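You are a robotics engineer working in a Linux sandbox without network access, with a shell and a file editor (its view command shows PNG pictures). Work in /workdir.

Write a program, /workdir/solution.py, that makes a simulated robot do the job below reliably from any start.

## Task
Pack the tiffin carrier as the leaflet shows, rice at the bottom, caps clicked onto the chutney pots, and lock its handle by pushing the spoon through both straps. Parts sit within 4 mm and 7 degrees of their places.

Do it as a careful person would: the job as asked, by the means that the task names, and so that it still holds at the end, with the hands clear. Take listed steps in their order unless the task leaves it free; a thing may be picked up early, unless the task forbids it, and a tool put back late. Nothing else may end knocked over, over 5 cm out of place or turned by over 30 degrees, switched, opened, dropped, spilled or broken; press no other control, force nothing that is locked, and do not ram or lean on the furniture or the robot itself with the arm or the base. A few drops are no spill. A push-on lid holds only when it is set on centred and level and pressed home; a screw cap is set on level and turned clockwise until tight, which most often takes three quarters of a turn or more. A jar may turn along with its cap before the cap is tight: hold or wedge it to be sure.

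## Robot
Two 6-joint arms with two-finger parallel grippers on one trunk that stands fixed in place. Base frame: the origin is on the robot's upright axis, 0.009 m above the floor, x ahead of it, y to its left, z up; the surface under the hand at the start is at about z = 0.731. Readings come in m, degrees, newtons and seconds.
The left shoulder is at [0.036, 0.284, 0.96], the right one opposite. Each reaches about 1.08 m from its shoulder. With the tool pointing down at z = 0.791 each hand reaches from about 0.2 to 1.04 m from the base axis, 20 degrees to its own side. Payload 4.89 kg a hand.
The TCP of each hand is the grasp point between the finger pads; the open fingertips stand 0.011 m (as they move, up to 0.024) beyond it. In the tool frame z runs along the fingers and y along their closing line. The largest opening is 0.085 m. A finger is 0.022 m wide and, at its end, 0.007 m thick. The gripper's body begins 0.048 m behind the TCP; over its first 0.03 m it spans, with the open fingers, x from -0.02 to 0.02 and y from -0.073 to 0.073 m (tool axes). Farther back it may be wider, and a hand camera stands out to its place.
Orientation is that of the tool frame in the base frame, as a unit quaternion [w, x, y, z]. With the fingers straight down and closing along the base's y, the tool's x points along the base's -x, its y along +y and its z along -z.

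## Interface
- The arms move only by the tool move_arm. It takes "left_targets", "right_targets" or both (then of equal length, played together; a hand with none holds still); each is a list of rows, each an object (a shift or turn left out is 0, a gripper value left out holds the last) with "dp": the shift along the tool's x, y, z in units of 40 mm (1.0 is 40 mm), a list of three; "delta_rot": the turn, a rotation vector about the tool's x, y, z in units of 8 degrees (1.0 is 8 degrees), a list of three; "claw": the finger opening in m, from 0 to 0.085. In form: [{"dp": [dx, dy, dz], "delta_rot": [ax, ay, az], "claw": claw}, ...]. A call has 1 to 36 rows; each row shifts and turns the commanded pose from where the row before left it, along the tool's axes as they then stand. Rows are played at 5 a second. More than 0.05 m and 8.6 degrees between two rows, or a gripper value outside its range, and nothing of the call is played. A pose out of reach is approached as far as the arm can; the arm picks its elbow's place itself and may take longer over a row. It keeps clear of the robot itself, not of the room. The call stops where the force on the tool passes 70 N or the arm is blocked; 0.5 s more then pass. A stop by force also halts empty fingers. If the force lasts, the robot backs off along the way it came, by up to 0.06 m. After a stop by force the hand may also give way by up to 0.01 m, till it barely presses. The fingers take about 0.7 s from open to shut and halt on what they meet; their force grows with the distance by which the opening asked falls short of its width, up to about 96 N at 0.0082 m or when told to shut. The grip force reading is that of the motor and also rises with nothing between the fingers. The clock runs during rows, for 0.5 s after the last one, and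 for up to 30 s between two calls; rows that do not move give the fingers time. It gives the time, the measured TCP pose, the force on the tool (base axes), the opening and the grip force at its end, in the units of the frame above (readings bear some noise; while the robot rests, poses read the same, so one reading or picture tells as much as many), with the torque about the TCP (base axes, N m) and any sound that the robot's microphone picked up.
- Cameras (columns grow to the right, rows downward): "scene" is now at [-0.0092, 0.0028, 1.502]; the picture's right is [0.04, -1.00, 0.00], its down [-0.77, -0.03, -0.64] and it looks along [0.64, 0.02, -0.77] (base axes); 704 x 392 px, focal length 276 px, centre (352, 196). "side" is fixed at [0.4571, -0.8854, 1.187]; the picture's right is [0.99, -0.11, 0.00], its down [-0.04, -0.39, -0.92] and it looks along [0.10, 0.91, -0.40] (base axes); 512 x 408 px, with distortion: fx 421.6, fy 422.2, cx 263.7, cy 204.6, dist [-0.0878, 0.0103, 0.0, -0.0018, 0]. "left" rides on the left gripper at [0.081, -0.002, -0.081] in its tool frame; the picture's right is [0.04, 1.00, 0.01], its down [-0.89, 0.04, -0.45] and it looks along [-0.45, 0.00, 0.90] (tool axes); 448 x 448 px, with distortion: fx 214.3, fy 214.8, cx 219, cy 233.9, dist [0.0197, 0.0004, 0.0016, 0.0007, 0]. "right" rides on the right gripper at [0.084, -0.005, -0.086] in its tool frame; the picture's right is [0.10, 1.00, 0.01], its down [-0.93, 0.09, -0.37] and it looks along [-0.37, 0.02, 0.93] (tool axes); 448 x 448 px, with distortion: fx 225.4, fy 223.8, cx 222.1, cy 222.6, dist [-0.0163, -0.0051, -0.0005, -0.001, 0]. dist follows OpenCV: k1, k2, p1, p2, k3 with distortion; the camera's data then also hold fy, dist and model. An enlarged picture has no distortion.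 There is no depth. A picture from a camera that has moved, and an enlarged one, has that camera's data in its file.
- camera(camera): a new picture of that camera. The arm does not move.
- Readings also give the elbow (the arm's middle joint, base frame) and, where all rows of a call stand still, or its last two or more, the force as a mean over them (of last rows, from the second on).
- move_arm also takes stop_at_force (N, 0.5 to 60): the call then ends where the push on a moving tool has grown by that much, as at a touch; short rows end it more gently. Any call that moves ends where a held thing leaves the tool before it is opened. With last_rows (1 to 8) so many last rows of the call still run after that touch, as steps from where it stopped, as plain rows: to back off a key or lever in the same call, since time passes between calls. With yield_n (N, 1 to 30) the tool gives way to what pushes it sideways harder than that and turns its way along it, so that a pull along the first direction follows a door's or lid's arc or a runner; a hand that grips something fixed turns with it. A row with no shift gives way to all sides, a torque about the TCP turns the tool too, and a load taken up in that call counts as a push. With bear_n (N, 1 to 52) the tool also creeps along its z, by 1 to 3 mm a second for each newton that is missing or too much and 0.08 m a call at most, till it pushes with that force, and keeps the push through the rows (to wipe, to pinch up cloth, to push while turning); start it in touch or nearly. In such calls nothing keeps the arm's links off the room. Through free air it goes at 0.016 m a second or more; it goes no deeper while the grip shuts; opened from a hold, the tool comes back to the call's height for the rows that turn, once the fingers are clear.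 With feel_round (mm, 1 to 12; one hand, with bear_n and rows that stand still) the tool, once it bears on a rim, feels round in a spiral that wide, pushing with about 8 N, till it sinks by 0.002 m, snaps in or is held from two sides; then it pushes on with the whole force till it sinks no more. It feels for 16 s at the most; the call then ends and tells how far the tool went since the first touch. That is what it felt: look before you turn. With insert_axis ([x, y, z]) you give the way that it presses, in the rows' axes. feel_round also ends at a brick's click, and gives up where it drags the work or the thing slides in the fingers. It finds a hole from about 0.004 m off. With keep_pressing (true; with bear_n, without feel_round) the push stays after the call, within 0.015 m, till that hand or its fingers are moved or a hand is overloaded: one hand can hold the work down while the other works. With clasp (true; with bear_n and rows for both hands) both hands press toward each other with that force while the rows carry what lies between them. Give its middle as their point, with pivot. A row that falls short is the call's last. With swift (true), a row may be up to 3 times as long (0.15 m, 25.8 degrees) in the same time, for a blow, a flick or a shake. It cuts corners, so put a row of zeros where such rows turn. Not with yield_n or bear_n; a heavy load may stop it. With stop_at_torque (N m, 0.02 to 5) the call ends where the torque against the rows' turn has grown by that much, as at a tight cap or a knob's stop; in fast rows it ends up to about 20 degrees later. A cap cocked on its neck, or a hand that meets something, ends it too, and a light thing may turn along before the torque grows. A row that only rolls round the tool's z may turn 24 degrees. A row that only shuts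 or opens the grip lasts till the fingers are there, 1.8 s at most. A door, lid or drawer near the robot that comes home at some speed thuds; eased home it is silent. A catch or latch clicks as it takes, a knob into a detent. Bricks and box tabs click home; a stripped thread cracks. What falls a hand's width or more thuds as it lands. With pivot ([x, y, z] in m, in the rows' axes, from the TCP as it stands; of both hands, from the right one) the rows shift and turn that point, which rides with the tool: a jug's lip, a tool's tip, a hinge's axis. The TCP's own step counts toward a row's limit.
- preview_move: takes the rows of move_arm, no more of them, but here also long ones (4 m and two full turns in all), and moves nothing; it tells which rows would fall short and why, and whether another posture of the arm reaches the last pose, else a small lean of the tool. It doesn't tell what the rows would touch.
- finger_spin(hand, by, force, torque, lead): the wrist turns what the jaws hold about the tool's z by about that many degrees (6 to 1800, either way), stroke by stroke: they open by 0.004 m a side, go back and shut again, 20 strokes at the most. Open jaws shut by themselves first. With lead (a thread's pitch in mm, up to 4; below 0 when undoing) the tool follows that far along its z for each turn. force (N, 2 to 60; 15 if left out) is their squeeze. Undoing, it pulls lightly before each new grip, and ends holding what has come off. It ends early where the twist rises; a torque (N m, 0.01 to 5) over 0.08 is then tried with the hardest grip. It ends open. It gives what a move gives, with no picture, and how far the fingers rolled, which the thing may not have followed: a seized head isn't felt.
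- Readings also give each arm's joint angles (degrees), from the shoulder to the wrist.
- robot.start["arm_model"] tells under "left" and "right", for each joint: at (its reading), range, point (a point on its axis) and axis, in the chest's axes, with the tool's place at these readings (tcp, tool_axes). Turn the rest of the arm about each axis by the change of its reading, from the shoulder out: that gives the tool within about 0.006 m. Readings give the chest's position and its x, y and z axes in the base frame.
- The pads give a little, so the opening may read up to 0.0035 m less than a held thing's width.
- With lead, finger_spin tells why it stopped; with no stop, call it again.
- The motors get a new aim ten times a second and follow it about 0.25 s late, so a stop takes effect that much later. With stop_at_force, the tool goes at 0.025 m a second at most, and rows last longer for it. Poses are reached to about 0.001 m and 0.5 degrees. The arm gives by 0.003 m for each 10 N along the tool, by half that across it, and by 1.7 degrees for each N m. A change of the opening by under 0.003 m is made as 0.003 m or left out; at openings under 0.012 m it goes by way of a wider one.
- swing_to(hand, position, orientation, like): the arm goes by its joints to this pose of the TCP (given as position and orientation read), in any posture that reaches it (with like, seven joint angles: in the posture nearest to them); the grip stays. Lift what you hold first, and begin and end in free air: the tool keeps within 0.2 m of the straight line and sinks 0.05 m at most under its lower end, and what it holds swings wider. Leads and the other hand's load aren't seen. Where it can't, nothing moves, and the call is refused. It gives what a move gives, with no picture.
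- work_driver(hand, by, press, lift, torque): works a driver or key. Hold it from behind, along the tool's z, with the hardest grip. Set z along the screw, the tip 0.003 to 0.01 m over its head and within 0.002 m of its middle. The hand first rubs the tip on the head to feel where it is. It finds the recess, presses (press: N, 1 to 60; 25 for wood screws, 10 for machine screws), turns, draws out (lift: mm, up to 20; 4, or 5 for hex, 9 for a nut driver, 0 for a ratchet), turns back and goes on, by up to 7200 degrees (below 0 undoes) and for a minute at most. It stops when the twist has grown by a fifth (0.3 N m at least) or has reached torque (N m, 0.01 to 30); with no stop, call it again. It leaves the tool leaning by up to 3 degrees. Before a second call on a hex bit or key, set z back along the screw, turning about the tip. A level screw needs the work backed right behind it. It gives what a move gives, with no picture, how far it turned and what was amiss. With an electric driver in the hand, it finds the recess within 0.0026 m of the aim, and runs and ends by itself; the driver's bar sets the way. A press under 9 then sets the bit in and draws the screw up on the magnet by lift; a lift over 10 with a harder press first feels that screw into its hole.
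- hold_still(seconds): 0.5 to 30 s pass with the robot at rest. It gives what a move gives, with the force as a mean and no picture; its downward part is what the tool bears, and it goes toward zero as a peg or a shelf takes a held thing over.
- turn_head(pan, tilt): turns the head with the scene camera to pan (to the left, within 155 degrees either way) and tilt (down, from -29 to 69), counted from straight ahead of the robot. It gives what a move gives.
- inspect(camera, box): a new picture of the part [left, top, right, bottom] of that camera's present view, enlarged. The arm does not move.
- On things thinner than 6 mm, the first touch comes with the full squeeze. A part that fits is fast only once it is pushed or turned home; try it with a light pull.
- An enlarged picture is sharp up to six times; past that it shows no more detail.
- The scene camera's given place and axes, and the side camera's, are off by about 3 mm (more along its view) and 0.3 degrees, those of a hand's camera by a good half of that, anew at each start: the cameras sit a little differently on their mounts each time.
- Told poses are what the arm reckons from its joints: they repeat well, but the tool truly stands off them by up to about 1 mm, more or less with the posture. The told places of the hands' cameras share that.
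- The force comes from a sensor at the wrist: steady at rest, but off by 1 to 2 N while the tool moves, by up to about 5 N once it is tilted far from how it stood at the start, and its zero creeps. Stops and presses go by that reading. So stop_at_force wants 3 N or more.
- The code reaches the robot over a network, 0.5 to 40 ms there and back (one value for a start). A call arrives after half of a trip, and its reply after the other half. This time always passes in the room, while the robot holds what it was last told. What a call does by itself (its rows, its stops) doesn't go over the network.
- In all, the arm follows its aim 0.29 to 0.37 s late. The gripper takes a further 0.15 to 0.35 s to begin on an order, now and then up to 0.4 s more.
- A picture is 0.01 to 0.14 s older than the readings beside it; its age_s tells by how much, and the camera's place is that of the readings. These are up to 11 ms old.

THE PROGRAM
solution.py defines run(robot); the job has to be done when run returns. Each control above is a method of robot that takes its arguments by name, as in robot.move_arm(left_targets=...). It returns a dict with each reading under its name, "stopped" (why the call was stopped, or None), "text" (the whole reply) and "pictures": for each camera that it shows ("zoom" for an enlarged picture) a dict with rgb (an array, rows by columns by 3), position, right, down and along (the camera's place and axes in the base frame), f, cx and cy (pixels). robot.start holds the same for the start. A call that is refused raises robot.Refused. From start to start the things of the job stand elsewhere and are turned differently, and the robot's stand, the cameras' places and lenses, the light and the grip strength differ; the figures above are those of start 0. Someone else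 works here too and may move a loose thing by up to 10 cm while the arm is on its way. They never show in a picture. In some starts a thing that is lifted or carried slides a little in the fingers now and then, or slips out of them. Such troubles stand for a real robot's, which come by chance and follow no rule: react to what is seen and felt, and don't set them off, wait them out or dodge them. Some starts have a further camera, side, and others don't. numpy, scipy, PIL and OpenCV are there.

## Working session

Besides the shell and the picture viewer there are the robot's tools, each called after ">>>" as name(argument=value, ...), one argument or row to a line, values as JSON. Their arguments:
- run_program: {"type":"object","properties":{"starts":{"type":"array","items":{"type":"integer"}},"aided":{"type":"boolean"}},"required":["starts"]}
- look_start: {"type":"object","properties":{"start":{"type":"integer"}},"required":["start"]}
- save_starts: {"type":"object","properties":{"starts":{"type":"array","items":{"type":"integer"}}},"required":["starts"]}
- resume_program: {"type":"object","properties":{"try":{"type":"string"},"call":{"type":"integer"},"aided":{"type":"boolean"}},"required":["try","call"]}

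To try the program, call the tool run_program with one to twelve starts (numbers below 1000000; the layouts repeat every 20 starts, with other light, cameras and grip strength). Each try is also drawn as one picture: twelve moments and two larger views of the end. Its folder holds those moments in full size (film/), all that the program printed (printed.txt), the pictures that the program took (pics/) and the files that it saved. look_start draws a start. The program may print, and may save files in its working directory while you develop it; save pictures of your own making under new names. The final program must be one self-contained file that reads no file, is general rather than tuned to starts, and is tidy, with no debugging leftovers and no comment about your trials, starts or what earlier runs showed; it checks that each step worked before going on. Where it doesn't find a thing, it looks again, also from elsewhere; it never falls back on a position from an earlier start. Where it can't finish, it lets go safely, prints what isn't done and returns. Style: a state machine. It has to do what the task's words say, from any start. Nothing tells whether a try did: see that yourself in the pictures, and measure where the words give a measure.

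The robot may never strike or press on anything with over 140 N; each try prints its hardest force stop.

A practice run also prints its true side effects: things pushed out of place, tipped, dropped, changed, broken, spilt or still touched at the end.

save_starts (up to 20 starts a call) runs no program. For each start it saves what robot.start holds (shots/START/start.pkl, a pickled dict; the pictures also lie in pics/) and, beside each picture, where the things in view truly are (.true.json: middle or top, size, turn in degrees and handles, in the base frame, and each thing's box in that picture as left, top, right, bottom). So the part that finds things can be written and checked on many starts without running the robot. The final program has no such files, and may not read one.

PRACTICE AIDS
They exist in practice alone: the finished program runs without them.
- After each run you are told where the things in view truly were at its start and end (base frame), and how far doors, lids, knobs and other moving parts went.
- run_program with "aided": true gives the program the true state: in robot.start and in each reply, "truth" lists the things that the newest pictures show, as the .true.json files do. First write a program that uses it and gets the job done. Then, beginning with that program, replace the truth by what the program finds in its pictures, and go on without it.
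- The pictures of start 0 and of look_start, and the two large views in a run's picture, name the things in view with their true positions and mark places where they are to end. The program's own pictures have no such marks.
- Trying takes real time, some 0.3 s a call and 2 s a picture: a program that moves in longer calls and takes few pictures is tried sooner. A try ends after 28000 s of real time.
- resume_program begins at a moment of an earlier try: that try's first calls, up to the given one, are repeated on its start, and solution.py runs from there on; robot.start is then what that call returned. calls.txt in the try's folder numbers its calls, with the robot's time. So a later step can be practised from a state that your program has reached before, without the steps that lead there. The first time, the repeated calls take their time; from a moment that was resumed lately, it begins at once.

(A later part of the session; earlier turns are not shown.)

```bash
cd /workdir && cat src/e_*.py
```

```text
# --------------------------------------------------------------------------------------- finding and measuring

@dataclass
class Fit:
    """A part's pose and size, and the share of its visible outline that lies on edges in the pictures."""
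    pose: Pose
    scale: float
    quality: float
    correction: Pose


# How far from the outline edges are sought, in each round of a fit.
REACHES, WIDE_REACHES = (3, 2, 1, 0.6), (4, 3, 2, 1, 1, 0.6)


def best_of(fits):
    return max(fits, key=attrgetter("quality"), default=None)


def nearest_edges(view, outline, tint, reach):
    """For each outline point: the direction across the edge, the way to the best edge, and that edge's strength."""
    across = unit(np.cross(outline.tangents, view.pose.p - outline.points))
    step = view.pixel_size(outline.points.mean(axis=0))
    count = max(2, int(reach / step) + 1)
    offsets = np.arange(-count - 2, count + 3)
    line = outline.points[:, None] + across[:, None] * (offsets * step)[:, None]
    profile = sum(view.sample(view.tones, line + outline.tangents[:, None] * step * k) for k in (-1.5, 0, 1.5)) / 3
    fall = (profile[:, :-2] - profile[:, 2:]) / 2
    sense = outline.sense[:, None]
    strength = np.where(sense, sense * (fall @ tint), np.sqrt((fall ** 2).mean(axis=2)))
    before, here, after = strength[:, :-2], strength[:, 1:-1], strength[:, 2:]
    merit = np.where((here >= before) & (here > after), here, 0) * np.exp(-0.5 * (offsets[2:-2] / count) ** 2)
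    best = np.arange(len(merit)), merit.argmax(axis=1)
    fraction = 0.5 * (after - before)[best] / np.maximum((2 * here - before - after)[best], 1e-6)
    return across, (offsets[2:-2][best[1]] + np.clip(fraction, -0.5, 0.5)) * step, here[best] * (merit[best] > 0)


def fit(kind, views, guess, scale, slack, reaches=REACHES, pivot=None):
    """Lays a part's outline onto the edges in the views.

    The slack says how far each unknown may be off: shift and turn in the pivot's axes, then, where given, the
    scale, and shift and turn of the camera on its mount.
    """
    pivot = pivot or guess
    slack = np.r_[slack, np.zeros(13 - len(slack))]
    found, gone = Fit(guess, scale, 0.0, Pose()), np.zeros(13)
    for reach in reaches:
        middle = (found.pose @ guess.inverse() @ pivot).p
        slopes, errors, strengths = [], [], []
        for view in views:
            whole = kind.seen(found.pose, found.scale, view.pose.p)
            outline = whole[view.shows(whole.points)]
            if len(outline.points) < 8:
                continue
            across, error, strength = nearest_edges(view, outline, kind.tint, reach)
            levers, rays = outline.points - middle, outline.points - view.pose.p
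            slopes.append(np.c_[across @ pivot.axes, np.radians(np.cross(levers, across)) @ pivot.axes,
                                np.sum((outline.points - found.pose.p) * across, axis=1),
                                -across @ view.pose.axes, -np.radians(np.cross(rays, across)) @ view.pose.axes])
            errors.append(error)
            strengths.append(strength)
        if not slopes:
            return Fit(guess, scale, 0.0, Pose())
        slopes, errors = np.vstack(slopes) * slack, np.concatenate(errors)
        trust = np.clip(np.concatenate(strengths) / 4 - 0.25, 0, 1)
        change = np.zeros(13)
        for spread in np.geomspace(reach, max(reach / 4, 0.2), 8):
            weighted = slopes.T * 2 * trust / (1 + ((errors - slopes @ change) / spread) ** 2) ** 2
            change = np.linalg.solve(weighted @ slopes + np.eye(13), weighted @ errors - gone)
        gone += change
        borne = np.exp(-2 * (errors - slopes @ change) ** 2) * (trust > 0.1)
        quality = borne.sum() / max(len(borne), 0.4 * len(whole.points))
        change *= slack
        about = Pose(middle, pivot.axes)
        pose = about @ turn(*change[3:6]).moved(change[:3]) @ about.inverse() @ found.pose
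        nudge = turn(*change[10:]).moved(change[7:10])
        for view in views:
            view.pose = view.pose @ nudge
        found = Fit(pose, found.scale * (1 + change[6]), quality, found.correction @ nudge)
    return found


def spot(kind, view, around, extent, scale, yaws=(0,), cell=1.5, most=1):
    """Slides a part's outline over the level plane round a pose; gives the best (score, pose) pairs."""
    margin = int(1.3 * kind.radius * scale / cell) + 3
    xs, ys = (cell * np.arange(-int(half / cell) - margin, int(half / cell) + margin + 1) for half in extent)
    middle = around.p + UP * kind.level * scale
    plane = (middle + lattice(xs, ys, 0)).reshape(len(xs), len(ys), 3)
    blur = 0.4 * cell / view.pixel_size(middle)
    plan = view.sample(cv2.GaussianBlur(view.tones @ np.float32(kind.tint), (0, 0), blur), plane)
    rise = np.tensordot((1, 1j), np.gradient(cv2.GaussianBlur(plan, (0, 0), 0.7)), 1)
    rise *= view.shows(plane) / np.hypot(np.abs(rise), 4)
    scores = []
    for yaw in yaws:
        outline = kind.seen(around @ turn(z=yaw), scale, view.pose.p)
        outline = outline[outline.sense == outline.sense.max()]
        power = 1 if outline.sense[0] else 2    # squaring a direction drops its sign
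        rays = outline.points - view.pose.p
        inward = unit(np.cross(outline.tangents, rays)[:, :2])
        cells = (view.pose.p + rays * (middle - view.pose.p)[2] / rays[:, 2:] - middle)[:, :2] / cell
        cells = np.rint(cells - outline.sense[0] * inward / 2).astype(int) + margin
        stencil = np.zeros((2 * margin + 1,) * 2, complex)
        np.add.at(stencil, tuple(np.clip(cells, 0, 2 * margin).T), (inward @ (1, 1j)) ** power / len(rays))
        scores.append(sum(cv2.matchTemplate(np.float32(half(rise ** power)), np.float32(half(stencil)), cv2.TM_CCORR)
                          for half in (np.real, np.imag)))
    best, turned = np.max(scores, axis=0), np.argmax(scores, axis=0)
    peaks = np.argwhere(best == cv2.dilate(best, np.ones((int(20 / cell) | 1,) * 2)))
    peaks = peaks[np.argsort(-best[tuple(peaks.T)])[:most]]
    return [(float(best[i, j]), around.moved((xs[i + margin], ys[j + margin], 0)) @ turn(z=yaws[turned[i, j]]))
            for i, j in peaks]


def support(kind, views, scale, pose):
    """How well a part's outline at a pose is borne out by the views, from 0 to 1."""
    borne = [np.zeros(1)]
    for view in views:
        outline = kind.seen(pose, scale, view.pose.p)
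        _, error, strength = nearest_edges(view, outline, kind.tint, 1.2)
        borne.append((np.clip(strength / 6, 0, 1) * np.exp(-error ** 2))[view.shows(outline.points)])
    return np.concatenate(borne).mean()


def triangulate(kind, views, guess, scale, extent, height_known=False):
    """Spots a part near a guess in each view and puts it where the lines of sight meet."""
    guess, lift = guess.levelled(), UP * kind.level * scale
    yaws = range(-6, 7) if len(kind.yaws) > 1 else (0,)
    weights = np.diag([1e-3, 1e-3, 1e3 if height_known else 1e-3])
    total = weights @ (guess.p + lift)
    for view in views:
        _, pose = spot(kind.plain, view, guess, (extent, extent), scale, yaws, 1.0)[0]
        ray = unit(pose.p + lift - view.pose.p)
        weights += np.eye(3) - np.outer(ray, ray)
        total += view.pose.p - ray * (ray @ view.pose.p)
    return Pose(np.linalg.solve(weights, total) - lift, pose.axes)


def measure(kind, views, guess, scale, extent=25, twist=90, seated=False):
    """The pose of a part near a guess.

    It counts as level, and if it should be seated as at the height guessed, unless the views clearly say otherwise.
    """
    fits, spin = [], 3 * bool(kind.period)
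    for height_known in (True, False) if seated else (False,):
        pose = triangulate(kind, views, guess, scale, extent, height_known)
        if kind in TINS:
            turned = (pose @ turn(z=yaw) for yaw in span(-twist, twist, 1.5))
            pose = max(turned, key=partial(support, kind, views, scale))
        fits.append(fit(kind, views, pose, scale, (5, 5, 0.2 if height_known else 5, 0, 0, spin)))
    lowest = guess.p[2] - 3 if seated else -np.inf
    if fits[-1].pose.p[2] < lowest:
        fits, pose = fits[:1], fits[0].pose
    best = fits[-1] if fits[-1].quality > fits[0].quality + 0.1 else fits[0]
    if kind in (FRAME, LADDU):
        return best
    middle = shift(z=kind.level * scale)
    starts = [pose @ middle @ turn(*lean) for lean in (circle(20, 0, 4) if kind.small else [(0, 0)])]
    tilted = best_of(fit(kind, views, start @ middle.inverse(), scale, (5, 5, 5, 15, 15, spin), WIDE_REACHES, start)
                     for start in starts)
    margin = 0.13 if kind.small or seated else 0.06
    return tilted if tilted.quality > best_of(fits).quality + margin and tilted.pose.p[2] > lowest else best


def measure_held(kind, views, tool, held, scale):
    """The pose of a part in the fingers, where it may have slid or turned between the pads."""
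    pads = shift(z=18)
    if kind in TINS:
        slid = [held @ turn(z=yaw) for yaw in (3, -3, 6, -6, 9, -9)]
    else:
        slides = [shift(x=5), shift(x=-5), shift(z=5)] + [turn(y=6), turn(y=-6)] * (kind not in (IDLI, LADDU))
        slid = [pads @ slide @ pads.inverse() @ held for slide in slides]
    fits, merits = [], []
    for pose, reaches in [(held, REACHES[2:])] + [(pose, WIDE_REACHES) for pose in [held] + slid]:
        start = tool @ pose
        if kind.small:  # one view tells little about its distance
            axes, slack = views[0].pose.axes, (1.5, 1.5, 0.25, 1.5 * (kind in (POT, CAP)))
        else:
            axes, slack = start.axes, (1, 1, 0.1 if kind is SPOON else 1, 1.5, 1.5, 2 * bool(kind.period))
        fits.append(fit(kind.on_any_ground, views, start, scale, slack, reaches, Pose(tool @ pads.p, axes)))
        merits.append(fits[-1].quality - 0.03 * (np.linalg.norm(fits[-1].pose.p - start.p) + (pose is not held)))
    return fits[np.argmax(merits)]


@dataclass
class Look:
    """A part's face in a picture: its colour, how much brighter it is than its surroundings, and how broken up."""
    warmth: float
    green: float
    contrast: float
    roughness: float


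def look_of(kind, view, pose, scale):
    rings = np.array([circle(kind.radius * share, kind.level, 48) for share in (0.2, 0.4, 0.5, 0.6, 1.25)])
    tones = view.sample(view.tones, pose @ (scale * rings))
    light = tones[:4].mean(axis=2)
    red, green, blue = np.moveaxis(tones[:4], 2, 0) / light
    return Look(np.median(red - blue), np.percentile(green - np.maximum(red, blue), 75),
                light.mean() / np.median(tones[4]), 10 * np.abs(np.diff(light[2:], 2)).mean() / light.mean())


# How many parts there are of each kind, the least score of their outline, and their look. The larger come first.
SIGNS = {
    LEAFLET: (1, 0.60, lambda look: True),
    FRAME: (1, 0.70, lambda look: look.roughness < 0.3),
    LID: (1, 0.72, lambda look: look.roughness < 0.17),
    RICE_TIN: (1, 0.45, lambda look: look.warmth > 0.22 and look.roughness > 0.3),
    GREEN_TIN: (1, 0.45, lambda look: look.green > 0.075),
    QUARTERED_TIN: (1, 0.45, lambda look: look.warmth <= 0.22 and look.green <= 0.075 and look.roughness >= 0.17),
    SPOON: (1, 0.75, lambda look: True),
    HANDLE: (1, 0.65, lambda look: True),
    CAP: (2, 0.35, lambda look: look.warmth < -0.15),
    POT: (2, 0.50, lambda look: look.warmth > 0.15 and look.green < -0.07),
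    LADDU: (2, 0.60, lambda look: look.warmth > 0.3),
    IDLI: (4, 0.33, lambda look: abs(look.warmth) <= 0.15 and look.contrast > 1.3 and look.roughness < 0.25),
}


def recognise(kind, view, around, extent, scale):
    """A fit for all that looks like a part of a kind, on the level plane round a point."""
    count, least, suits = SIGNS[kind]
    cell = 4 if kind is LEAFLET else 2.5 if len(kind.yaws) > 1 else 1.5
    for score, pose in spot(kind.plain, view, Pose(around), extent, scale, kind.yaws, cell, 4 * count):
        if score > least and suits(look_of(kind, view, pose, scale)):
            found = fit(kind.plain, [view], pose, scale, (4, 4, 0, 0, 0, 3 * bool(kind.plain.period), 0.03))
            found.quality = (score + found.quality) / 2
            if found.quality > least:
                yield found
```

```bash
cd /workdir && cat src/f_*.py src/g_*.py
```

```text
# ------------------------------------------------------------------------------------------- what is on the bench

@dataclass(eq=False)
class Part:
    kind: Kind
    pose: Pose
    loose: bool = True
    tries: int = 0
    grasps: tuple = ()      # the tool poses in which it has been taken so far


class Bench:
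    """Where the parts are, as last seen. The board's frame is that of the carrier: x to the left, y to the robot."""

    def __init__(self, frame_pose, scale):
        self.board, self.scale = frame_pose, scale
        self.frame = Part(FRAME, frame_pose, loose=False)
        self.parts = [self.frame]

    def anchor(self, frame_pose, scale):
        """Takes a better measurement of the frame, and carries the other parts along."""
        for part in self.parts:
            part.pose = Pose(frame_pose.p + (part.pose.p - self.board.p) * scale / self.scale, part.pose.axes)
        self.board = self.frame.pose = frame_pose
        self.scale = scale

    def loose(self, kind=None):
        return [part for part in self.parts if part.loose and kind in (None, part.kind)]

    def solid(self, part):
        return part.pose @ (part.kind.solid * (1 if part.kind is LEAFLET else self.scale))

    def obstacles(self, point, but=None):
        """Points on each thing that stands within a hand's length of a place."""
        solids = [self.solid(part) for part in self.parts if part is not but] + [self.board @ (self.scale * BOARD_SOLID)]
        return [points for solid in solids if len(points := solid[apart(solid, point) < 220])]

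    @property
    def table(self):
        return self.board.p[2] - BOARD_HEIGHT * self.scale

    @property
    def safe_height(self):
        """Nothing but the leaflet reaches this high."""
        return max(self.solid(part)[:, 2].max() for part in self.parts if part.kind is not LEAFLET) + 16

    def aside(self, point):
        """How far a point lies to the left of the carrier."""
        return (self.board.inverse() @ point)[0]

    def in_carrier(self, point):
        return apart(point, self.frame.pose.p) < TIN_RADIUS * self.scale

    def vacant(self, point, part):
        """Whether a part can be at a point: not under the table, and not in the place of its like."""
        return point[2] > self.table - 6 and not any(
            other.kind is part.kind and apart(other.pose.p, point) < part.kind.radius for other in self.parts if other is not part)

    def covered(self, view, point, parts):
        """Whether a view shows a point within the outline of one of the parts."""
        pixel = tuple(map(float, view.pixels(point)))
        outlines = (part.kind.plain.seen(part.pose, self.scale, view.pose.p) for part in parts)
        hulls = [self.solid(part) if part.kind is LEAFLET else outline.points[outline.sense > 0]
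                 for part, outline in zip(parts, outlines)]
        return any(cv2.pointPolygonTest(cv2.convexHull(np.float32(view.pixels(hull))), pixel, False) > 0 for hull in hulls)

    def notice(self, sights):
        """Takes in what is new in some (view, middle, extent), and forgets the places that parts have left."""
        larger = []
        for kind, (count, _, _) in SIGNS.items():
            fixed = [part for part in self.parts if not part.loose]
            count -= sum(part.kind is kind for part in fixed)
            if count == 0 or kind is LEAFLET:
                continue
            finds = [find for view, around, extent in sights for find in recognise(kind, view, around, extent, self.scale)
                     if np.all(np.abs(self.board.inverse() @ find.pose.p) < (570, 340, 100))
                     and not self.covered(view, find.pose.p + UP * kind.level, fixed + larger)]
            seen = []
            for find in sorted(finds, key=lambda find: -find.quality):
                known = [part for part in self.loose(kind) if apart(part.pose.p, find.pose.p) < 24]
                if not known and len(seen) < count:
                    known = [Part(kind, find.pose)]
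                    self.parts += known
                seen += [part for part in known if part not in seen]
            gone = [part for part in self.loose(kind) if part not in seen and (len(seen) == count or any(
                np.all(np.abs(part.pose.p - around)[:2] < extent) for _, around, extent in sights))]
            for part in gone[:max(len(self.loose(kind)) - count, 0)]:
                self.parts.remove(part)
            larger += self.loose(kind)

    def free_spot(self, part):
        """A place on the board with room round it, near the middle if possible. The spoon goes back on its rests."""
        if part.kind is SPOON and part.pose.p[2] < self.board.p[2] + TIN_HEIGHT:
            return part.pose
        spots = self.board @ (self.scale * lattice(span(-300, 300, 15), span(-20, 150, 15), 0))
        others = np.vstack([self.solid(other)[::3] for other in self.parts if other is not part])
        merits = [min(apart(others, spot).min() - part.kind.radius, 50) + 0.1 * apart(spot, self.board.p)
                  - 0.12 * abs(self.aside(spot)) for spot in spots]
        return Pose(spots[np.argmax(merits)], self.board.axes)


# -------------------------------------------------------------------------------------------------------- arms

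class Arm:
    """One arm with its gripper and camera."""

    ROW_SHIFT, ROW_TURN, ROWS_A_SECOND, ROWS_A_CALL = 40.0, 8.0, 5, 36
    ROOM_LEFT, ROOM_RIGHT = 535.0, 720.0    # how far the bench runs on beside the carrier

    def __init__(self, robot, name):
        self.robot, self.name = robot, name
        self.side = 1 if name == "left" else -1
        self.reading = robot.start
        self.goal = self.pose
        self.row_axes = self.pose.axes
        self.camera = Camera(robot, name, self.pose)

        model = robot.start["arm_model"][name]
        joints, axes = 1000 * np.array(model["point"]), np.array(model["axis"])
        self.shoulder = joints[0] + 1000 * np.array(robot.start["chest position"])
        self.span = sum(np.linalg.norm(np.cross(joints[b] - joints[a], axes[1])) for a, b in ((1, 3), (3, 4)))
        self.wrist_aside = (joints[5] - joints[0]) @ axes[1]
        self.wrist_link = abs((joints[6] - joints[5]) @ axes[5])
        self.hand_length = abs((1000 * np.array(model["tcp"]) - joints[5]) @ axes[6])
        self.parking = down().moved(self.shoulder + (440, self.wrist_aside, 220))
        self.board = turn(z=90)
        self.clicked = False

    @property
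    def pose(self):
        w, x, y, z = self.reading[self.name + "_orientation"]
        return Pose(1000 * np.array(self.reading[self.name + "_position"]), Rotation.from_quat([x, y, z, w]).as_matrix())

    @property
    def opening(self):
        return min(1000 * self.reading[self.name + "_gripper_width"], WIDE_OPEN)

    @property
    def squeeze(self):
        return self.reading[self.name + "_grip_force"]

    @property
    def force(self):
        return np.array(self.reading[self.name + "_force"])

    @property
    def touched(self):
        return "force" in str(self.reading["stopped"])

    def posture(self, tool):
        """The arm's heading at a tool pose, the tool's turn against that, and where the forearm ends."""
        wrist = tool.p - self.hand_length * tool.axes[:, 2] - self.shoulder
        heading = np.arctan2(wrist[1], wrist[0]) - np.arcsin(np.clip(self.wrist_aside / np.hypot(*wrist[:2]), -1, 1))
        across = np.array([-np.sin(heading), np.cos(heading), 0])
        joint = wrist - self.wrist_link * unit(np.cross(tool.axes[:, 2], across)) - self.wrist_aside * across
        return np.degrees(heading), wrap((tool @ turn(y=180)).yaw - np.degrees(heading)), joint

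    def yaw(self, tool):
        """The tool's turn about the upright, counted the way round that the wrist turns."""
        return sum(self.posture(tool)[:2])

    def reaches(self, *tools):
        """Whether the poses lie within the joints' ranges and keep the forearm over the bench, away from walls."""
        return all(abs(twist) < 155 and np.hypot(*joint[:2]) > 130 and np.linalg.norm(joint) < self.span - 12
                   and -self.ROOM_RIGHT < (self.board.inverse() @ (self.shoulder + joint))[0] < self.ROOM_LEFT
                   for _, twist, joint in map(self.posture, tools))

    def drawn_in(self, pose):
        """The pose, moved level towards the parking place until it is within reach."""
        inward = unit((self.parking.p - pose.p) * (1, 1, 0))
        return next((pose.moved(way * inward) for way in range(0, 200, 10) if self.reaches(pose.moved(way * inward))), pose)

    def steps(self, start, end, speed):
        """Poses along a straight line, one a row, turning the way round that the wrist allows."""
        yaws = self.yaw(start), self.yaw(end)
        leans = [(down(yaw).inverse() @ pose).rotation for pose, yaw in zip((start, end), yaws)]
        swing = abs(yaws[1] - yaws[0]) + np.linalg.norm(leans[1] - leans[0])
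        count = int(max(np.linalg.norm(end.p - start.p) * self.ROWS_A_SECOND / speed, swing / self.ROW_TURN)) + 1
        line = np.linspace(np.r_[start.p, leans[0], yaws[0]], np.r_[end.p, leans[1], yaws[1]], count + 1)
        return [(down(at[6]) @ turn(*at[3:6])).moved(at[:3]) for at in line[1:]]

    def row_to(self, pose, opening):
        """The row that takes the goal to a pose. The robot rounds each row, so the next makes up for that."""
        step = np.round((pose.p - self.goal.p) @ self.row_axes, 1)
        twist = np.round((self.goal.inverse() @ pose).rotation, 2)
        self.goal = self.goal.moved(self.row_axes @ step) @ turn(*twist)
        self.row_axes = self.row_axes @ turn(*twist).axes
        row = {"dp": (step / self.ROW_SHIFT).tolist(), "delta_rot": (twist / self.ROW_TURN).tolist()}
        return row if opening is None else {**row, "claw": float(np.clip(opening, 0, WIDE_OPEN)) / 1000}

    def play(self, rows, **options):
        """Plays rows and tells whether they ran to their end."""
        self.reading = self.robot.move_arm(**{self.name + "_targets": rows}, **options)
        self.clicked |= "snap" in self.reading["text"].partition("heard:")[2]
        return not self.reading["stopped"] and "out of reach" not in self.reading["text"]

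    def try_move(self, *poses, speed=200.0, opening=None, rest=1, **options):
        """Moves through the poses and tells whether the hand got there."""
        path = [self.goal]
        for pose in poses:
            path += self.steps(path[-1], pose, speed)
        path += path[-1:] * rest
        for first in range(1, len(path), self.ROWS_A_CALL):
            rows = [self.row_to(pose, opening) for pose in path[first:first + self.ROWS_A_CALL]]
            if not self.play(rows, **options):
                if np.abs([row["delta_rot"] for row in rows]).sum() * self.ROW_TURN > 0.2 or not self.touched:
                    self.goal, self.row_axes = self.pose, self.pose.axes
                self.goal = Pose(self.pose.p, self.goal.axes)
                return False
        return True

    def move(self, *poses, **options):
        """Moves through the poses into free air, and makes sure by the reading that the hand is there."""
        for way in (poses, poses[-1:], poses[-1:]):
            if not self.try_move(*way, **options):
                break
            if np.linalg.norm(self.pose.p - self.goal.p) < 4:
                return
            self.goal = Pose(self.pose.p, self.goal.axes)
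        raise Trouble(f"the {self.name} arm did not get where it was sent")

    def settle(self, pose, **options):
        """Goes to a pose close by, making up for what the arm stands off its goal."""
        self.goal = self.pose
        self.move(pose, speed=60, rest=2, **options)

    def feel(self, pose, force, speed=20.0, near=0.0):
        """Moves until the hand meets something that doesn't give; returns how far short of the pose it is."""
        short = np.inf
        while not self.try_move(pose, speed=speed, stop_at_force=force):
            before, short = short, np.linalg.norm(pose.p - self.pose.p)
            if not self.touched:
                raise Trouble(f"the {self.name} arm was stopped on its way")
            if short < near or short > before - 0.7:
                return short
        return 0.0

    def claw(self, opening):
        self.play([{"claw": float(np.clip(opening, 0, WIDE_OPEN)) / 1000}, {}, {}])

    def view(self, point, radius):
        return self.camera.view(point, radius, self.pose, self.opening)

    def viewpoint(self, point, direction, distance, yaw):
        """The pose whose camera sees a point, clear of the fingers, from a direction."""
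        direction = unit(np.array(direction, float))
        lean = turn(*np.degrees(np.arccos(direction[2])) * unit(np.cross(UP, direction)))
        return (lean @ down(yaw, 8)).moved(point + distance * direction) @ Pose(-self.camera.mount.p)
```

```bash
cd /workdir && cat src/h_*.py
```

```text
# ---------------------------------------------------------------------------------------------------- planning

@dataclass
class Hold:
    """How the parts of a kind are gripped and set down."""
    points: list            # the places between the pads, the best first; the fingers close along their y
    width: float
    squeeze: float          # how much less than the width the fingers are told
    bite: float             # how far the fingertips pass the point
    below: float            # how far below the point a corner of a fingertip may reach
    pitches: tuple          # the leans of the hand that will do, the best first
    sink: float = 1.5       # how far the hand is sent past the seat; soft food is let go above it
    play: float = 10.0      # how far the fingers open to let go
    leans: tuple = (0,)     # the leans with which the part may be let go
    rises: tuple = (0, 3)   # how much higher it may be gripped where the fingertips lack room

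    @property
    def soft(self):
        return self.sink < 0

    def grips(self, scale):
        """Each (cost, tool pose in the part's frame)."""
        for rise, (rank, point), pitch in product(self.rises, enumerate(self.points), self.pitches):
            lean = np.radians(abs(pitch))
            bite = min(self.bite * scale, (self.below * scale - 11 * np.sin(lean)) / np.cos(lean))
            point = Pose(scale * point.p, point.axes).raised(rise)
            yield (0.15 * rise + 0.04 * (rank // 2) + 0.004 * abs(pitch - self.pitches[0]),
                   point @ down(0, pitch) @ shift(z=bite - finger_reach(self.width * scale)))


RIM_POINTS = [turn(z=yaw) @ shift(0, y, TIN_HEIGHT) for yaw in (0, 25, -25) for y in (62.8, -62.8)]
HOLDS = {
    RICE_TIN: Hold(RIM_POINTS, 3.5, 10, 12, 12, (0,), 2.0),
    QUARTERED_TIN: Hold(RIM_POINTS, 3.5, 10, 17, 17, (0,), 2.0),
    GREEN_TIN: Hold(RIM_POINTS, 3.5, 10, 17, 17, (0,), 2.0),
    IDLI: Hold([shift(z=11.5)], 45.9, 2.4, 10, 10, (0, 12, -12, 22, -22), -1.5, 1.1, (0, 12, -12)),
    POT: Hold([shift(z=21)], 43, 2.2, 8, 9.5, (0, 8, -8, 16, -16), 1.5, 3.5),
    CAP: Hold([shift(z=8.5)], 48.8, 2.5, 6, 6, (0, 8, -8, 16, -16), 0.5, 3.5),
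    LADDU: Hold([shift(z=15.5)], 31.5, 1.0, 9, 13, (0, 10, -10, 20, -20, 30, -30), -1.5, 2.2, (0, 10, -10)),
    LID: Hold([shift(z=16)], 47.3, 6, 4.8, 4.8, (0, 8, -8)),
    HANDLE: Hold([shift(10, 0, 48)], 16.8, 9, 9, 20, (45, 55, 35)),
    SPOON: Hold([shift(76, 0, 5.2)], 28.6, 29, 9, 14, (52, 46, 40), 0.0, rises=(0, 4, 8, 9)),
}


@dataclass
class Step:
    """A line of the leaflet: a part, the earlier step whose part carries it, and its seat on that part."""
    name: str
    kind: Kind
    base: str
    seat: Pose


STEPS = [
    Step("rice tin", RICE_TIN, "frame", shift(z=FRAME_FLOOR)),
    Step("quartered tin", QUARTERED_TIN, "rice tin", shift(z=TIN_PITCH)),
    *(Step(f"idli {n}", IDLI, "quartered tin", turn(z=135 + 90 * n) @ shift(36.5, 0, TIN_FLOOR)) for n in (1, 2, 3, 4)),
    Step("green tin", GREEN_TIN, "quartered tin", shift(z=TIN_PITCH)),
    *(Step(f"pot {n}", POT, "green tin", shift(0, y, TIN_FLOOR)) for n, y in ((1, -31.5), (2, 31.5))),
    *(Step(f"cap {n}", CAP, f"pot {n}", shift(z=20.6)) for n in (1, 2)),
    *(Step(f"laddu {n}", LADDU, "green tin", shift(x, 0, TIN_FLOOR)) for n, x in ((1, 38.7), (2, -38.7))),
    Step("lid", LID, "green tin", shift(z=TIN_HEIGHT - 4.5)),
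    Step("handle", HANDLE, "frame", shift(z=150)),
    Step("spoon", SPOON, "handle", shift(-17, 0, 4.7) @ turn(z=180)),
]


LIFT, OPEN_TO_TAKE, SPOON_STROKE = 45 * UP, 10.0, 160.0
SURROUNDS = {IDLI: DIVIDER_TOP, LADDU: LINER_TOP}   # what the fingertips have to stay above in the tins


@dataclass
class Visit:
    """A way for the hand to a goal: freely down to the hover, by feel from there on."""
    cost: float
    goal: Pose
    way: np.ndarray         # from the goal to the hover
    rest: Pose = None       # where the part then is

    @property
    def hover(self):
        return self.goal.moved(self.way)


def cheapest(choices):
    return min((choice for choice in choices if choice and choice.cost < np.inf), key=attrgetter("cost"), default=None)


def aloft(arm, bench, tool, load=None):
    """The pose raised until hand and load are at the safe height, with room for the load to sag.

    Where the reach is short, that room is given up and the hand leans towards the shoulder.
    """
    load = np.zeros((1, 3)) if load is None else load
    low = min(lowest_point(tool, 10), (tool @ load)[:, 2].min())
    axis = unit(np.cross(UP, arm.shoulder - tool.p))
    for lean, sag in [(0, 8), (0, 4)] + [(lean, lean) for lean in range(0, 16, 3)]:
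        dip = np.linalg.norm(load, axis=1).max() * np.sin(np.radians(sag))
        pose = Pose(tool.p, turn(*lean * axis).axes @ tool.axes).raised(max(bench.safe_height + dip - low, 0))
        if arm.reaches(pose):
            break
    return pose


def risk(obstacles, tools, opening):
    """A cost that grows as the hand comes near things, and is infinite where it would touch one."""
    gaps = np.min([clearances(obstacles, tool, opening) for tool in tools], axis=0)
    return np.inf if gaps.min(initial=20) < 1 else np.exp(-gaps / 4).sum()


def safest(arm, bench, part, visits, opening, load=None):
    """The visit that costs least once its risk and the wrist's turn are counted in, if any can be made."""
    obstacles, twist = visits and bench.obstacles(visits[0].goal.p, part), arm.posture(arm.goal)[1]
    visits = [replace(visit, cost=visit.cost + 0.0004 * abs(arm.posture(visit.goal)[1] - twist)) for visit in visits
              if arm.reaches(visit.goal, visit.hover)]
    bounds = [visit.cost + risk(obstacles, [visit.goal], opening) for visit in visits]
    best = None
    for index in np.argsort(bounds):
        if bounds[index] >= (best.cost - 0.01 if best else np.inf):
            break
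        visit = visits[index]
        top = aloft(arm, bench, visit.hover, load)
        if arm.reaches(top):
            path = arm.steps(top, visit.hover, 150) + arm.steps(visit.hover, visit.goal, 90)
            best = cheapest([best, replace(visit, cost=visit.cost + risk(obstacles, path, opening))])
    return best


def ways_in(bench, kind, seat, goal):
    """The ways from a goal to its hover that suit a kind of part."""
    if not bench.in_carrier(seat.p):
        return [LIFT]
    if kind is SPOON:
        return [seat.axes[:, 0] * SPOON_STROKE * bench.scale]
    if not kind.small:
        return [UP * (bench.board.p[2] + STRAP_TOP * bench.scale + 8 - seat.p[2])]
    height = (30 if kind is CAP else 50) * bench.scale
    return [UP * height] + [unit(UP - goal.axes[:, 2]) * height] * (kind is IDLI)


def plan_release(arm, bench, part, seat, grip):
    """The safest way to set a part on a seat, given the tool's pose in the part's frame."""
    kind, hold, scale = part.kind, HOLDS[part.kind], bench.scale
    pivot, visits, inside = Pose(3 * UP, grip.axes), [], bench.in_carrier(seat.p)
    floor = scale * (SURROUNDS.get(kind, -np.inf) - TIN_FLOOR) if inside else bench.board.p[2] - seat.p[2]
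    for lean in hold.leans:
        leant = pivot @ turn(y=lean) @ pivot.inverse()
        height = max(0.15 * abs(lean) - hold.sink, floor + 2.2 - lowest_point(leant @ grip, hold.width * scale))
        for yaw in range(0, 360, kind.period if inside and kind.period else 15):
            rest = seat.raised(height) @ turn(z=yaw) @ leant
            visits += [Visit(0.006 * abs(lean) + 0.02 * max(height, 0), rest @ grip, way, rest) for way in ways_in(bench, kind, seat, rest @ grip)]
    return safest(arm, bench, part, visits, hold.width * scale + hold.play, grip.inverse() @ (scale * kind.solid))


def alike(tool, other):
    return np.linalg.norm(tool.p - other.p) < 5 and abs(tool.axes[:, 1] @ other.axes[:, 1]) > 0.94


def plan_take(arm, bench, part, seat):
    """The safest way to take a part so that it can then be set on a seat. Grasps that failed before cost more."""
    kind, hold, scale = part.kind, HOLDS[part.kind], bench.scale
    best, floor = None, min(bench.table, bench.solid(part)[:, 2].min())
    for cost, grip in hold.grips(scale):
        if best and cost >= best.cost:
            continue
        goals = [part.pose @ turn(z=yaw) @ grip for yaw in range(0, 360, kind.period or 15)]
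        visits = [Visit(cost + 0.2 * sum(alike(goal, tried) for tried in part.grasps), goal, LIFT)
                  for goal in goals if lowest_point(goal, hold.width * scale) > floor + 1]
        take = safest(arm, bench, part, visits, hold.width * scale + OPEN_TO_TAKE, grip.inverse() @ (scale * kind.solid))
        release = take and take is cheapest([best, take]) and plan_release(arm, bench, part, seat, grip)
        if release:
            best = cheapest([best, replace(take, cost=take.cost + release.cost)])
    return best


PRESS_OPENING = 12.0


def plan_press(arm, bench, cap):
    """The safest way to bring the fingertips, or their lower edge if the hand leans, onto the middle of a cap."""
    top = cap.pose.levelled().raised(11 * bench.scale)
    visits = [Visit(0.02 * abs(pitch), top @ down(yaw, pitch) @ shift(11 * np.sign(pitch), 0, -finger_reach(PRESS_OPENING)),
                    20 * UP) for yaw, pitch in product(range(0, 360, 15), (0, 10, -10))]
    return safest(arm, bench, cap, visits, PRESS_OPENING)


SWINGS = sorted(range(-165, 181, 15), key=abs)


def vantages(arm, bench, point, directions, distance=300, yaw=None):
    """Poses from which an arm's camera sees a point, leaning the directions towards the arm as far as need be."""
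    inward = unit((arm.parking.p - point) * (1, 1, 0))
    leaflets = [bench.solid(part) for part in bench.parts if part.kind is LEAFLET]
    yaw = arm.yaw(arm.goal) if yaw is None else yaw

    def free(pose):
        return (arm.reaches(pose) and lowest_point(pose, 10) > bench.safe_height
                and clearances(leaflets, pose, WIDE_OPEN).min(initial=20) >= 20)

    for lean in np.arange(0, 1.5, 0.15):
        poses, last = [], yaw
        for direction in np.array(directions):
            pose = next(filter(free, (arm.viewpoint(point, direction + lean * inward, distance + further, last + change)
                                      for further in (0, 40, 90) for change in SWINGS)), None)
            if not pose:
                break
            poses, last = poses + [pose], arm.yaw(pose)
        else:
            return poses
    raise Trouble(f"the {arm.name} camera can't get a view of that place")
```

```bash
cd /workdir && cat src/i_*.py
```

```text
# ----------------------------------------------------------------------------------------------------- the job

class State(Enum):
    SURVEY = auto()
    CALIBRATE = auto()
    CHOOSE = auto()
    SEARCH = auto()
    LOOK = auto()
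    PLAN = auto()
    TAKE = auto()
    AIM = auto()
    PLACE = auto()
    PRESS = auto()
    CHECK = auto()
    RECOVER = auto()
    FINISH = auto()


SURFACE_GUESS = 740.0
TROUBLES_A_STEP = 8
CALIBRATION_VIEWS = [((0, 0, 1), 270, 0), ((-0.5, 0, 1), 290, 0), ((0, -0.5, 1), 300, -90), ((0.35, 0, 1), 290, -45),
                     ((0, 0.5, 1), 300, 0), ((-0.2, 0, 1), 280, 90), ((0, 0, 1), 430, 45)]


class Packer:
    """The state machine. Each state is the method of its name, which returns the next state or raises Trouble."""

    def __init__(self, robot):
        self.robot = robot
        self.head = Camera(robot, "scene")
        self.arms = [Arm(robot, "left"), Arm(robot, "right")]
        self.bench = None
        self.packed = {}        # the parts in place, by the name of their step
        self.troubles = 0       # in the present step
        self.part = None        # the part at work,
        self.seat = None        # where it is going,
        self.visit = None       # how the hand gets to it or to its seat,
        self.held = None        # and its pose in the tool frame while it is gripped
        self.way_out = []       # the poses that lead the hand back to the safe height

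    def run(self, state=State.SURVEY):
        while state:
            try:
                state = getattr(self, state.name.lower())()
            except (Trouble, self.robot.Refused) as trouble:
                print(f"{self.step.name if self.step else 'end'}: {trouble}")
                self.troubles += 1
                state = state is not State.FINISH and (State.RECOVER if self.troubles < TROUBLES_A_STEP else State.FINISH)
        undone = [step.name for step in STEPS if step.name not in self.packed]
        print("Not done: " + ", ".join(undone) if undone else "The tiffin carrier is packed and locked.")

    # ---- states

    def survey(self):
        """Finds the frame, the leaflet and the loose parts roughly, from afar."""
        for arm in self.arms:
            arm.move(arm.parking)
        for eye, y in product([self.head] + self.arms, (0, 250, -250)):
            sights = [(eye.view(middle, 180), middle, (170, 200)) for middle in lattice((520, 800), y, SURFACE_GUESS)]
            frame = best_of(find for sight, scale in product(sights, span(0.9, 1.16, 0.02))
                            for find in recognise(FRAME, *sight, scale))
            if frame:
                break
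        else:
            raise Trouble("the frame is nowhere to be seen")
        self.bench = bench = Bench(frame.pose, frame.scale)
        behind = bench.board @ (0, -170, 0)
        leaflet = best_of(recognise(LEAFLET, self.head.view(behind, 230), behind, (100, 170), 1.0))
        bench.parts.append(Part(LEAFLET, leaflet.pose if leaflet else Pose(behind), loose=False))
        self.move_in()
        bench.notice(self.head_sights())
        return State.CALIBRATE

    def calibrate(self):
        """Learns how each hand's camera sits, and the size of the parts, from views round a tin."""
        bench, scales, frame_views = self.bench, [], []
        for arm in self.arms:
            self.use(arm)
            tins = [part for part in bench.loose() if part.kind in TINS]
            if not tins:
                raise Trouble("no tin is to be seen")
            tin = min(tins, key=lambda part: apart(part.pose.p, arm.shoulder))
            views = [self.views(self.middle(tin), 95, [direction], distance, yaw)[0]
                     for direction, distance, yaw in CALIBRATION_VIEWS]
            found = fit(ANY_TIN, views, triangulate(ANY_TIN, views, tin.pose, bench.scale, 30), bench.scale,
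                        (8, 8, 8, 0, 0, 0, 0.03, 2, 2, 2, 0.2, 0.2, 0.2), (6, 4, 3, 2, 1, 0.6, 0.6))
            if found.quality < 0.5:
                raise Trouble(f"the views of the {arm.name} camera don't agree")
            arm.camera.correction = arm.camera.correction @ found.correction
            scales.append(found.scale)
            bench.anchor(Pose((*bench.board.p[:2], found.pose.p[2]), bench.board.axes), np.mean(scales))
            frame_views += self.stereo(bench.board.p + 60 * UP, 130)
        found = measure(FRAME, frame_views, bench.board, bench.scale, 30)
        if found.quality < 0.4:
            raise Trouble("the frame isn't where it seemed to be")
        bench.anchor(found.pose, bench.scale)
        self.move_in()
        self.packed["frame"] = bench.frame
        return State.CHOOSE

    def choose(self):
        if not self.step:
            return State.FINISH
        parts = self.bench.loose(self.step.kind)
        if not parts:
            return State.SEARCH
        self.part = min(parts, key=lambda part: (not self.bench.in_carrier(part.pose.p), part.tries))
        self.part.tries += 1
        return State.LOOK

    def search(self):
        """Looks for a missing part with the head's camera, then with the hands' cameras all over the bench."""
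        bench = self.bench
        self.travel(self.arm.parking)
        bench.notice(self.head_sights())
        for x, y in product((400, 150, -150, -400), (-150, 30, 210)):
            if bench.loose(self.step.kind):
                break
            self.use(self.arms[x < 0])
            middle = bench.board @ (x, y, 0)
            bench.notice([(self.views(middle, 200, [UP], 400)[0], middle, (140, 170))])
        if not bench.loose(self.step.kind):
            raise Trouble("it is nowhere to be seen")
        return State.CHOOSE

    def look(self):
        """Measures the part and its neighbours."""
        bench, part = self.bench, self.part
        self.use(self.arms[bool(bench.aside(part.pose.p) < 0) or part.kind is SPOON])
        views = self.stereo(self.middle(part), part.kind.radius / 2 + 100)
        bench.notice([(view, np.r_[part.pose.p[:2], bench.board.p[2]], (120, 120)) for view in views])
        for other in bench.loose():
            if apart(other.pose.p, part.pose.p) < other.kind.radius / 2 + part.kind.radius / 2 + 85:
                if bench.in_carrier(other.pose.p):
                    guess = other.pose.raised(self.true_seat().p[2] - other.pose.p[2])
                    found = measure(other.kind.on_any_ground, views, guess, bench.scale, seated=True)
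                else:
                    found = measure(other.kind, views, other.pose, bench.scale)
                if found.quality > 0.45 and bench.vacant(found.pose.p, other):
                    other.pose = found.pose
                elif other is part:
                    bench.parts.remove(part)
        if part not in bench.parts:
            raise Trouble("it isn't where it was last seen")
        return self.accept() if self.sits_right() else State.PLAN

    def plan(self):
        """Chooses hand and grip. A part that no grip gets to its seat goes to a free spot first."""
        bench, part = self.bench, self.part
        arms = [arm for arm in self.arms if arm.side * bench.aside(part.pose.p) > -200]
        for self.seat in (self.true_seat(), bench.free_spot(part)):
            visits = [plan_take(arm, bench, part, self.seat) for arm in arms]
            for arm, visit in zip(arms, visits):
                if visit and arm is not self.arm:
                    visit.cost += 0.15
            self.visit = cheapest(visits)
            if self.visit:
                self.use(next(arm for arm, visit in zip(arms, visits) if visit is self.visit))
                return State.TAKE
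        raise Trouble("no hand can get at it")

    def take(self):
        arm, part, scale = self.arm, self.part, self.bench.scale
        grip = part.pose.inverse() @ self.visit.goal
        self.approach(self.visit, grip.inverse() @ (scale * part.kind.solid), HOLDS[part.kind].width * scale + OPEN_TO_TAKE)
        view = arm.view(self.middle(part), part.kind.radius * scale + 15)
        found = fit(part.kind, [view], part.pose, scale, (1, 1, 1, 0, 0, 0.5 * bool(part.kind.period)))
        if found.quality < 0.4:
            raise Trouble("it has moved")
        part.pose = found.pose
        goal = part.pose @ grip
        part.grasps += (goal,)
        arm.settle(goal.moved(0.7 * LIFT))
        if arm.feel(goal, 4, speed=12, near=3) > 3:
            raise Trouble("the fingers met something")
        self.close_on(HOLDS[part.kind])
        error = arm.pose.inverse() @ goal
        self.held = turn(y=error.rotation[1]).moved(error.p * (1, 0, 1)) @ grip.inverse()
        if part.kind is SPOON and part.pose.p[2] > self.bench.board.p[2] + TIN_HEIGHT:
            self.way_out = [pose.moved(part.pose.axes[:, 0] * SPOON_STROKE * scale) for pose in (goal, self.way_out[1])]
        if arm.feel(self.way_out[0], 9 if part.kind in TINS else 5, speed=25):
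            self.let_go(OPEN_TO_TAKE)
            self.way_out = [aloft(arm, self.bench, arm.goal)]
            raise Trouble("it doesn't come free")
        self.way_out.pop(0)
        self.measure_load()
        self.withdraw()
        return State.AIM

    def aim(self):
        """Measures the seat with the hand turned as it will be there, so that the camera's errors cancel."""
        arm, bench = self.arm, self.bench
        self.find_way_in()
        if bench.in_carrier(self.seat.p):
            base = self.packed[self.step.base]
            base = Part(STRAPS, base.pose) if self.part.kind is HANDLE else base
            tool = Pose(axes=self.visit.goal.axes)
            ahead, views = np.arcsin(tool.axes[2, 0]) / 2 + 0.05, []
            for side in (0.25, -0.25):
                back = tool @ unit(np.array([np.sin(ahead), side, -np.cos(ahead)]))
                pose = tool.moved(self.middle(base) + 200 * back) @ Pose(-arm.camera.mount.p)
                pose = pose.moved(back * (aloft(arm, bench, pose, self.load).p[2] - pose.p[2]) / back[2])
                self.travel(arm.drawn_in(aloft(arm, bench, pose, self.load)), rest=2)
                views.append(arm.view(self.middle(base), 125 if base.kind is FRAME else base.kind.radius * 1.2 + 20))
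            self.remeasure(base, views)
            self.seat = self.true_seat()
        self.measure_load()
        self.find_way_in()
        return State.PLACE

    def place(self):
        arm, hold = self.arm, HOLDS[self.part.kind]
        self.approach(self.visit, self.load)
        arm.settle(self.visit.hover)
        self.land(self.visit, 5.0 if hold.soft else 4.0)
        self.part.pose = self.seat
        self.let_go(hold.play)
        self.withdraw()
        if not self.bench.in_carrier(self.seat.p):
            raise Trouble("it was set aside for a better grip")
        return State.CHECK

    def check(self):
        """Looks whether the part sits where the leaflet has it."""
        part, scale = self.part, self.bench.scale
        around = self.top_tin if part.kind.small else part
        views = self.stereo(self.middle(around), around.kind.radius * scale + 15, spread=0.2)
        if around is not part:
            self.remeasure(around, views)
        found = measure(part.kind.on_any_ground, views, self.true_seat(), scale, 12, twist=6, seated=True)
        if found.quality < 0.3:
            raise Trouble("it isn't to be seen in its place")
        part.pose = found.pose
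        if not self.sits_right():
            raise Trouble("it doesn't sit right")
        return self.accept()

    def press(self):
        """Presses a cap with the fingertips, harder and harder, until it clicks."""
        for arm in sorted(self.arms, key=lambda arm: arm is not self.arm):
            if visit := plan_press(arm, self.bench, self.part):
                break
        else:
            raise Trouble("no hand can press it")
        self.use(arm)
        self.approach(visit, None, PRESS_OPENING)
        arm.feel(visit.goal.raised(-4), 3, speed=7, near=8)
        for force in (20, 35, 52):
            if not any(arm.clicked for arm in self.arms):
                arm.play([{}] * 10, bear_n=force)
        arm.goal = Pose(arm.pose.p, arm.goal.axes)
        self.withdraw()
        if not any(arm.clicked for arm in self.arms):
            raise Trouble("it didn't click")
        return self.tick_off()

    def recover(self):
        """Brings the hand back to the safe height, and goes on with the part or looks for it anew."""
        self.get_clear()
        if not self.packed:
            return State.SURVEY
        if not self.held:
            return State.CHOOSE
        if self.troubles % 3 == 0:
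            self.seat = self.bench.free_spot(self.part)
        return State.AIM

    def finish(self):
        """Sets down what is still held, and takes the hand away."""
        self.get_clear()
        if self.held:
            self.seat = self.bench.free_spot(self.part)
            self.find_way_in()
            self.approach(self.visit, self.load)
            self.arm.feel(self.visit.goal, 4, speed=10, near=5)
            self.let_go(OPEN_TO_TAKE)
            self.withdraw()
        self.travel(self.arm.parking)

    # ---- what is being done

    @property
    def step(self):
        """The next step. A part that already lies in the carrier goes to the nearest of its kind's free seats."""
        undone, part = [step for step in STEPS if step.name not in self.packed], self.part
        if undone and part and part.loose and part.kind is undone[0].kind and self.bench.in_carrier(part.pose.p):
            return min((step for step in undone if step.kind is part.kind),
                       key=lambda step: apart(self.true_seat(step).p, part.pose.p))
        return undone[0] if undone else None

    @property
    def load(self):
        return self.held @ (self.bench.scale * self.part.kind.solid)

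    def middle(self, part):
        return part.pose @ (UP * part.kind.level * self.bench.scale)

    def true_seat(self, step=None):
        step = step or self.step
        return self.packed[step.base].pose.levelled() @ Pose(step.seat.p * self.bench.scale, step.seat.axes)

    @property
    def top_tin(self):
        return [part for part in self.packed.values() if part.kind in TINS][-1]

    def sits_right(self):
        error = self.true_seat().inverse() @ self.part.pose
        return np.linalg.norm(error.p) < 4 and error.tilt < (7 if self.part.kind.small else 2)

    def accept(self):
        return State.PRESS if self.part.kind is CAP else self.tick_off()

    def find_way_in(self):
        self.visit = plan_release(self.arm, self.bench, self.part, self.seat, self.held.inverse())
        if not self.visit:
            raise Trouble("the hand can't get it to its place")

    def tick_off(self):
        self.part.loose = False
        self.packed[self.step.name] = self.part
        self.troubles = 0
        for arm in self.arms:
            arm.clicked = False
        return State.CHOOSE

    # ---- seeing

    def head_sights(self):
        middles = self.bench.board @ lattice((370, 0, -370), (-130, 170), 0)
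        return [(self.head.view(middle, 180), middle, (170, 210)) for middle in middles]

    def views(self, point, radius, directions, distance=300, yaw=None):
        views = []
        for pose in vantages(self.arm, self.bench, point, directions, distance, yaw):
            self.travel(pose, rest=2)
            views.append(self.arm.view(point, radius))
        return views

    def stereo(self, point, radius, spread=0.28):
        """Two views from above, past the carrier's sides."""
        outward = self.bench.board.axes[:, 0] if self.bench.in_carrier(point) else point - self.bench.board.p
        across = spread * unit(np.cross(UP, outward))
        return self.views(point, radius, [UP + across, UP - across], 260)

    def remeasure(self, part, views):
        """Brings the pose of a part of the carrier up to date: the stack shifts a little as it grows."""
        scale = self.bench.scale
        kind = part.kind.on_any_ground
        guess = part.pose if kind is STRAPS else triangulate(kind, views, part.pose, scale, 12, height_known=True)
        slack = 3, 3, 0.2 if part.kind in (STRAPS, HANDLE) else 3, 0, 0, 1.5 * bool(kind.period)
        found = fit(kind, views, guess, scale, slack)
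        if found.quality < 0.3:
            raise Trouble(f"the {part.kind.name} isn't to be seen in its place")
        part.pose = found.pose
        frame = self.bench.frame
        if part.kind in TINS:
            frame.pose = Pose((*part.pose.p[:2], frame.pose.p[2]), part.pose.axes)
            found = fit(STRAPS, views, frame.pose, scale, (2, 1, 1, 0, 0, 1))
        if part.kind in (*TINS, STRAPS) and found.quality > 0.5:
            frame.pose = found.pose

    def measure_load(self):
        """Makes sure that the part is still in the fingers, sees how it sits there, and tells how far it has slid."""
        arm, kind, scale = self.arm, self.part.kind, self.bench.scale
        if not self.still_holds():
            raise Trouble("it slipped out of the fingers")
        before = self.load
        view = arm.view(arm.pose @ self.held @ (UP * kind.level * scale), 1.3 * kind.radius * scale + 5)
        found = measure_held(kind, [view], arm.pose, self.held, scale)
        if found.quality > 0.4:
            self.held = arm.pose.inverse() @ found.pose
        return np.linalg.norm(self.load - before, axis=1).max()

    # ---- moving

    def move_in(self):
        """Tells the arms where the bench is, and parks them beside the carrier."""
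        for arm in self.arms:
            arm.board = self.bench.board
            beside = self.bench.board @ (330 * arm.side, self.bench.board.p[0] - 420, 440)
            arm.parking = down().moved(beside)
            arm.move(arm.parking)

    def use(self, arm):
        if arm is not self.arm:
            self.travel(self.arm.parking)
            self.arm = arm

    def travel(self, pose, **options):
        """Moves the hand through free air, on a way that stays within reach."""
        arm, speed = self.arm, 140 if self.held else 200
        arm.move(*map(arm.drawn_in, arm.steps(arm.goal, pose, speed)[:-1]), pose, speed=speed, **options)

    def approach(self, visit, load, opening=None):
        top = aloft(self.arm, self.bench, visit.hover, load)
        self.travel(top, opening=opening)
        self.way_out = [top]
        self.arm.move(visit.hover, speed=100, rest=2)
        self.way_out = [visit.hover, top]

    def withdraw(self):
        while self.way_out:
            self.arm.move(self.way_out[0], speed=50 if len(self.way_out) > 1 else 120)
            self.way_out.pop(0)

    def close_on(self, hold):
        """Closes in two goes, as fast fingers dent. Soft food is squeezed only until it pushes back."""
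        width = hold.width * self.bench.scale
        for tighter in (0, 0.4, 0.8, 1.2):
            opening = width - hold.squeeze - tighter
            if width > 12:
                self.arm.claw(max(opening + 3.6, width + 1.3))
            self.arm.claw(opening)
            if self.arm.squeeze > 3 and abs(self.arm.opening - width) < 4 and self.arm.opening > 1.5:
                return
            if not hold.soft:
                break
        self.arm.claw(width + OPEN_TO_TAKE)
        raise Trouble("the fingers didn't get hold of it")

    def let_go(self, play):
        """Opens no wider than need be, so that the pads guide what drops."""
        self.held = None
        for wider in (0, 3):
            self.arm.claw(HOLDS[self.part.kind].width * self.bench.scale + play + wider)
            if self.arm.squeeze < 1.2:
                break

    def still_holds(self):
        hold = HOLDS[self.part.kind]
        return self.arm.squeeze > 1.2 and self.arm.opening > max(hold.width * self.bench.scale - 4.2, 1.5)

    def land(self, visit, near):
        """Feels the way into the seat. Where the part catches on an edge, tries again a little to the side."""
        back = unit(visit.way)
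        across = unit(np.cross(back, (1, 0, 0)))
        goals = [visit.goal.moved(x * across + y * np.cross(back, across))
                 for x, y, _ in np.r_[circle(0, 0, 1), circle(1.3, 0, 4), circle(2.4, 0, 8)]]
        for goal, following in zip(goals, goals[1:] + goals[:1]):
            short = self.arm.feel(goal, 4, speed=7, near=near)
            if short < near:
                return
            self.arm.move(goal.moved((short + 3) * back), following.moved((short + 3) * back), speed=20)
            if self.measure_load() > 2.5:
                raise Trouble("it has slid in the fingers")
        raise Trouble("it doesn't go into its place")

    def get_clear(self):
        if self.held and not self.still_holds():
            fallen = (self.arm.pose @ self.held).levelled()
            level = self.true_seat() if self.bench.in_carrier(fallen.p) else self.bench.board
            self.part.pose = fallen.raised(level.p[2] - fallen.p[2])
            self.let_go(HOLDS[self.part.kind].play)
        self.withdraw()


def run(robot):
    Packer(robot).run()
```

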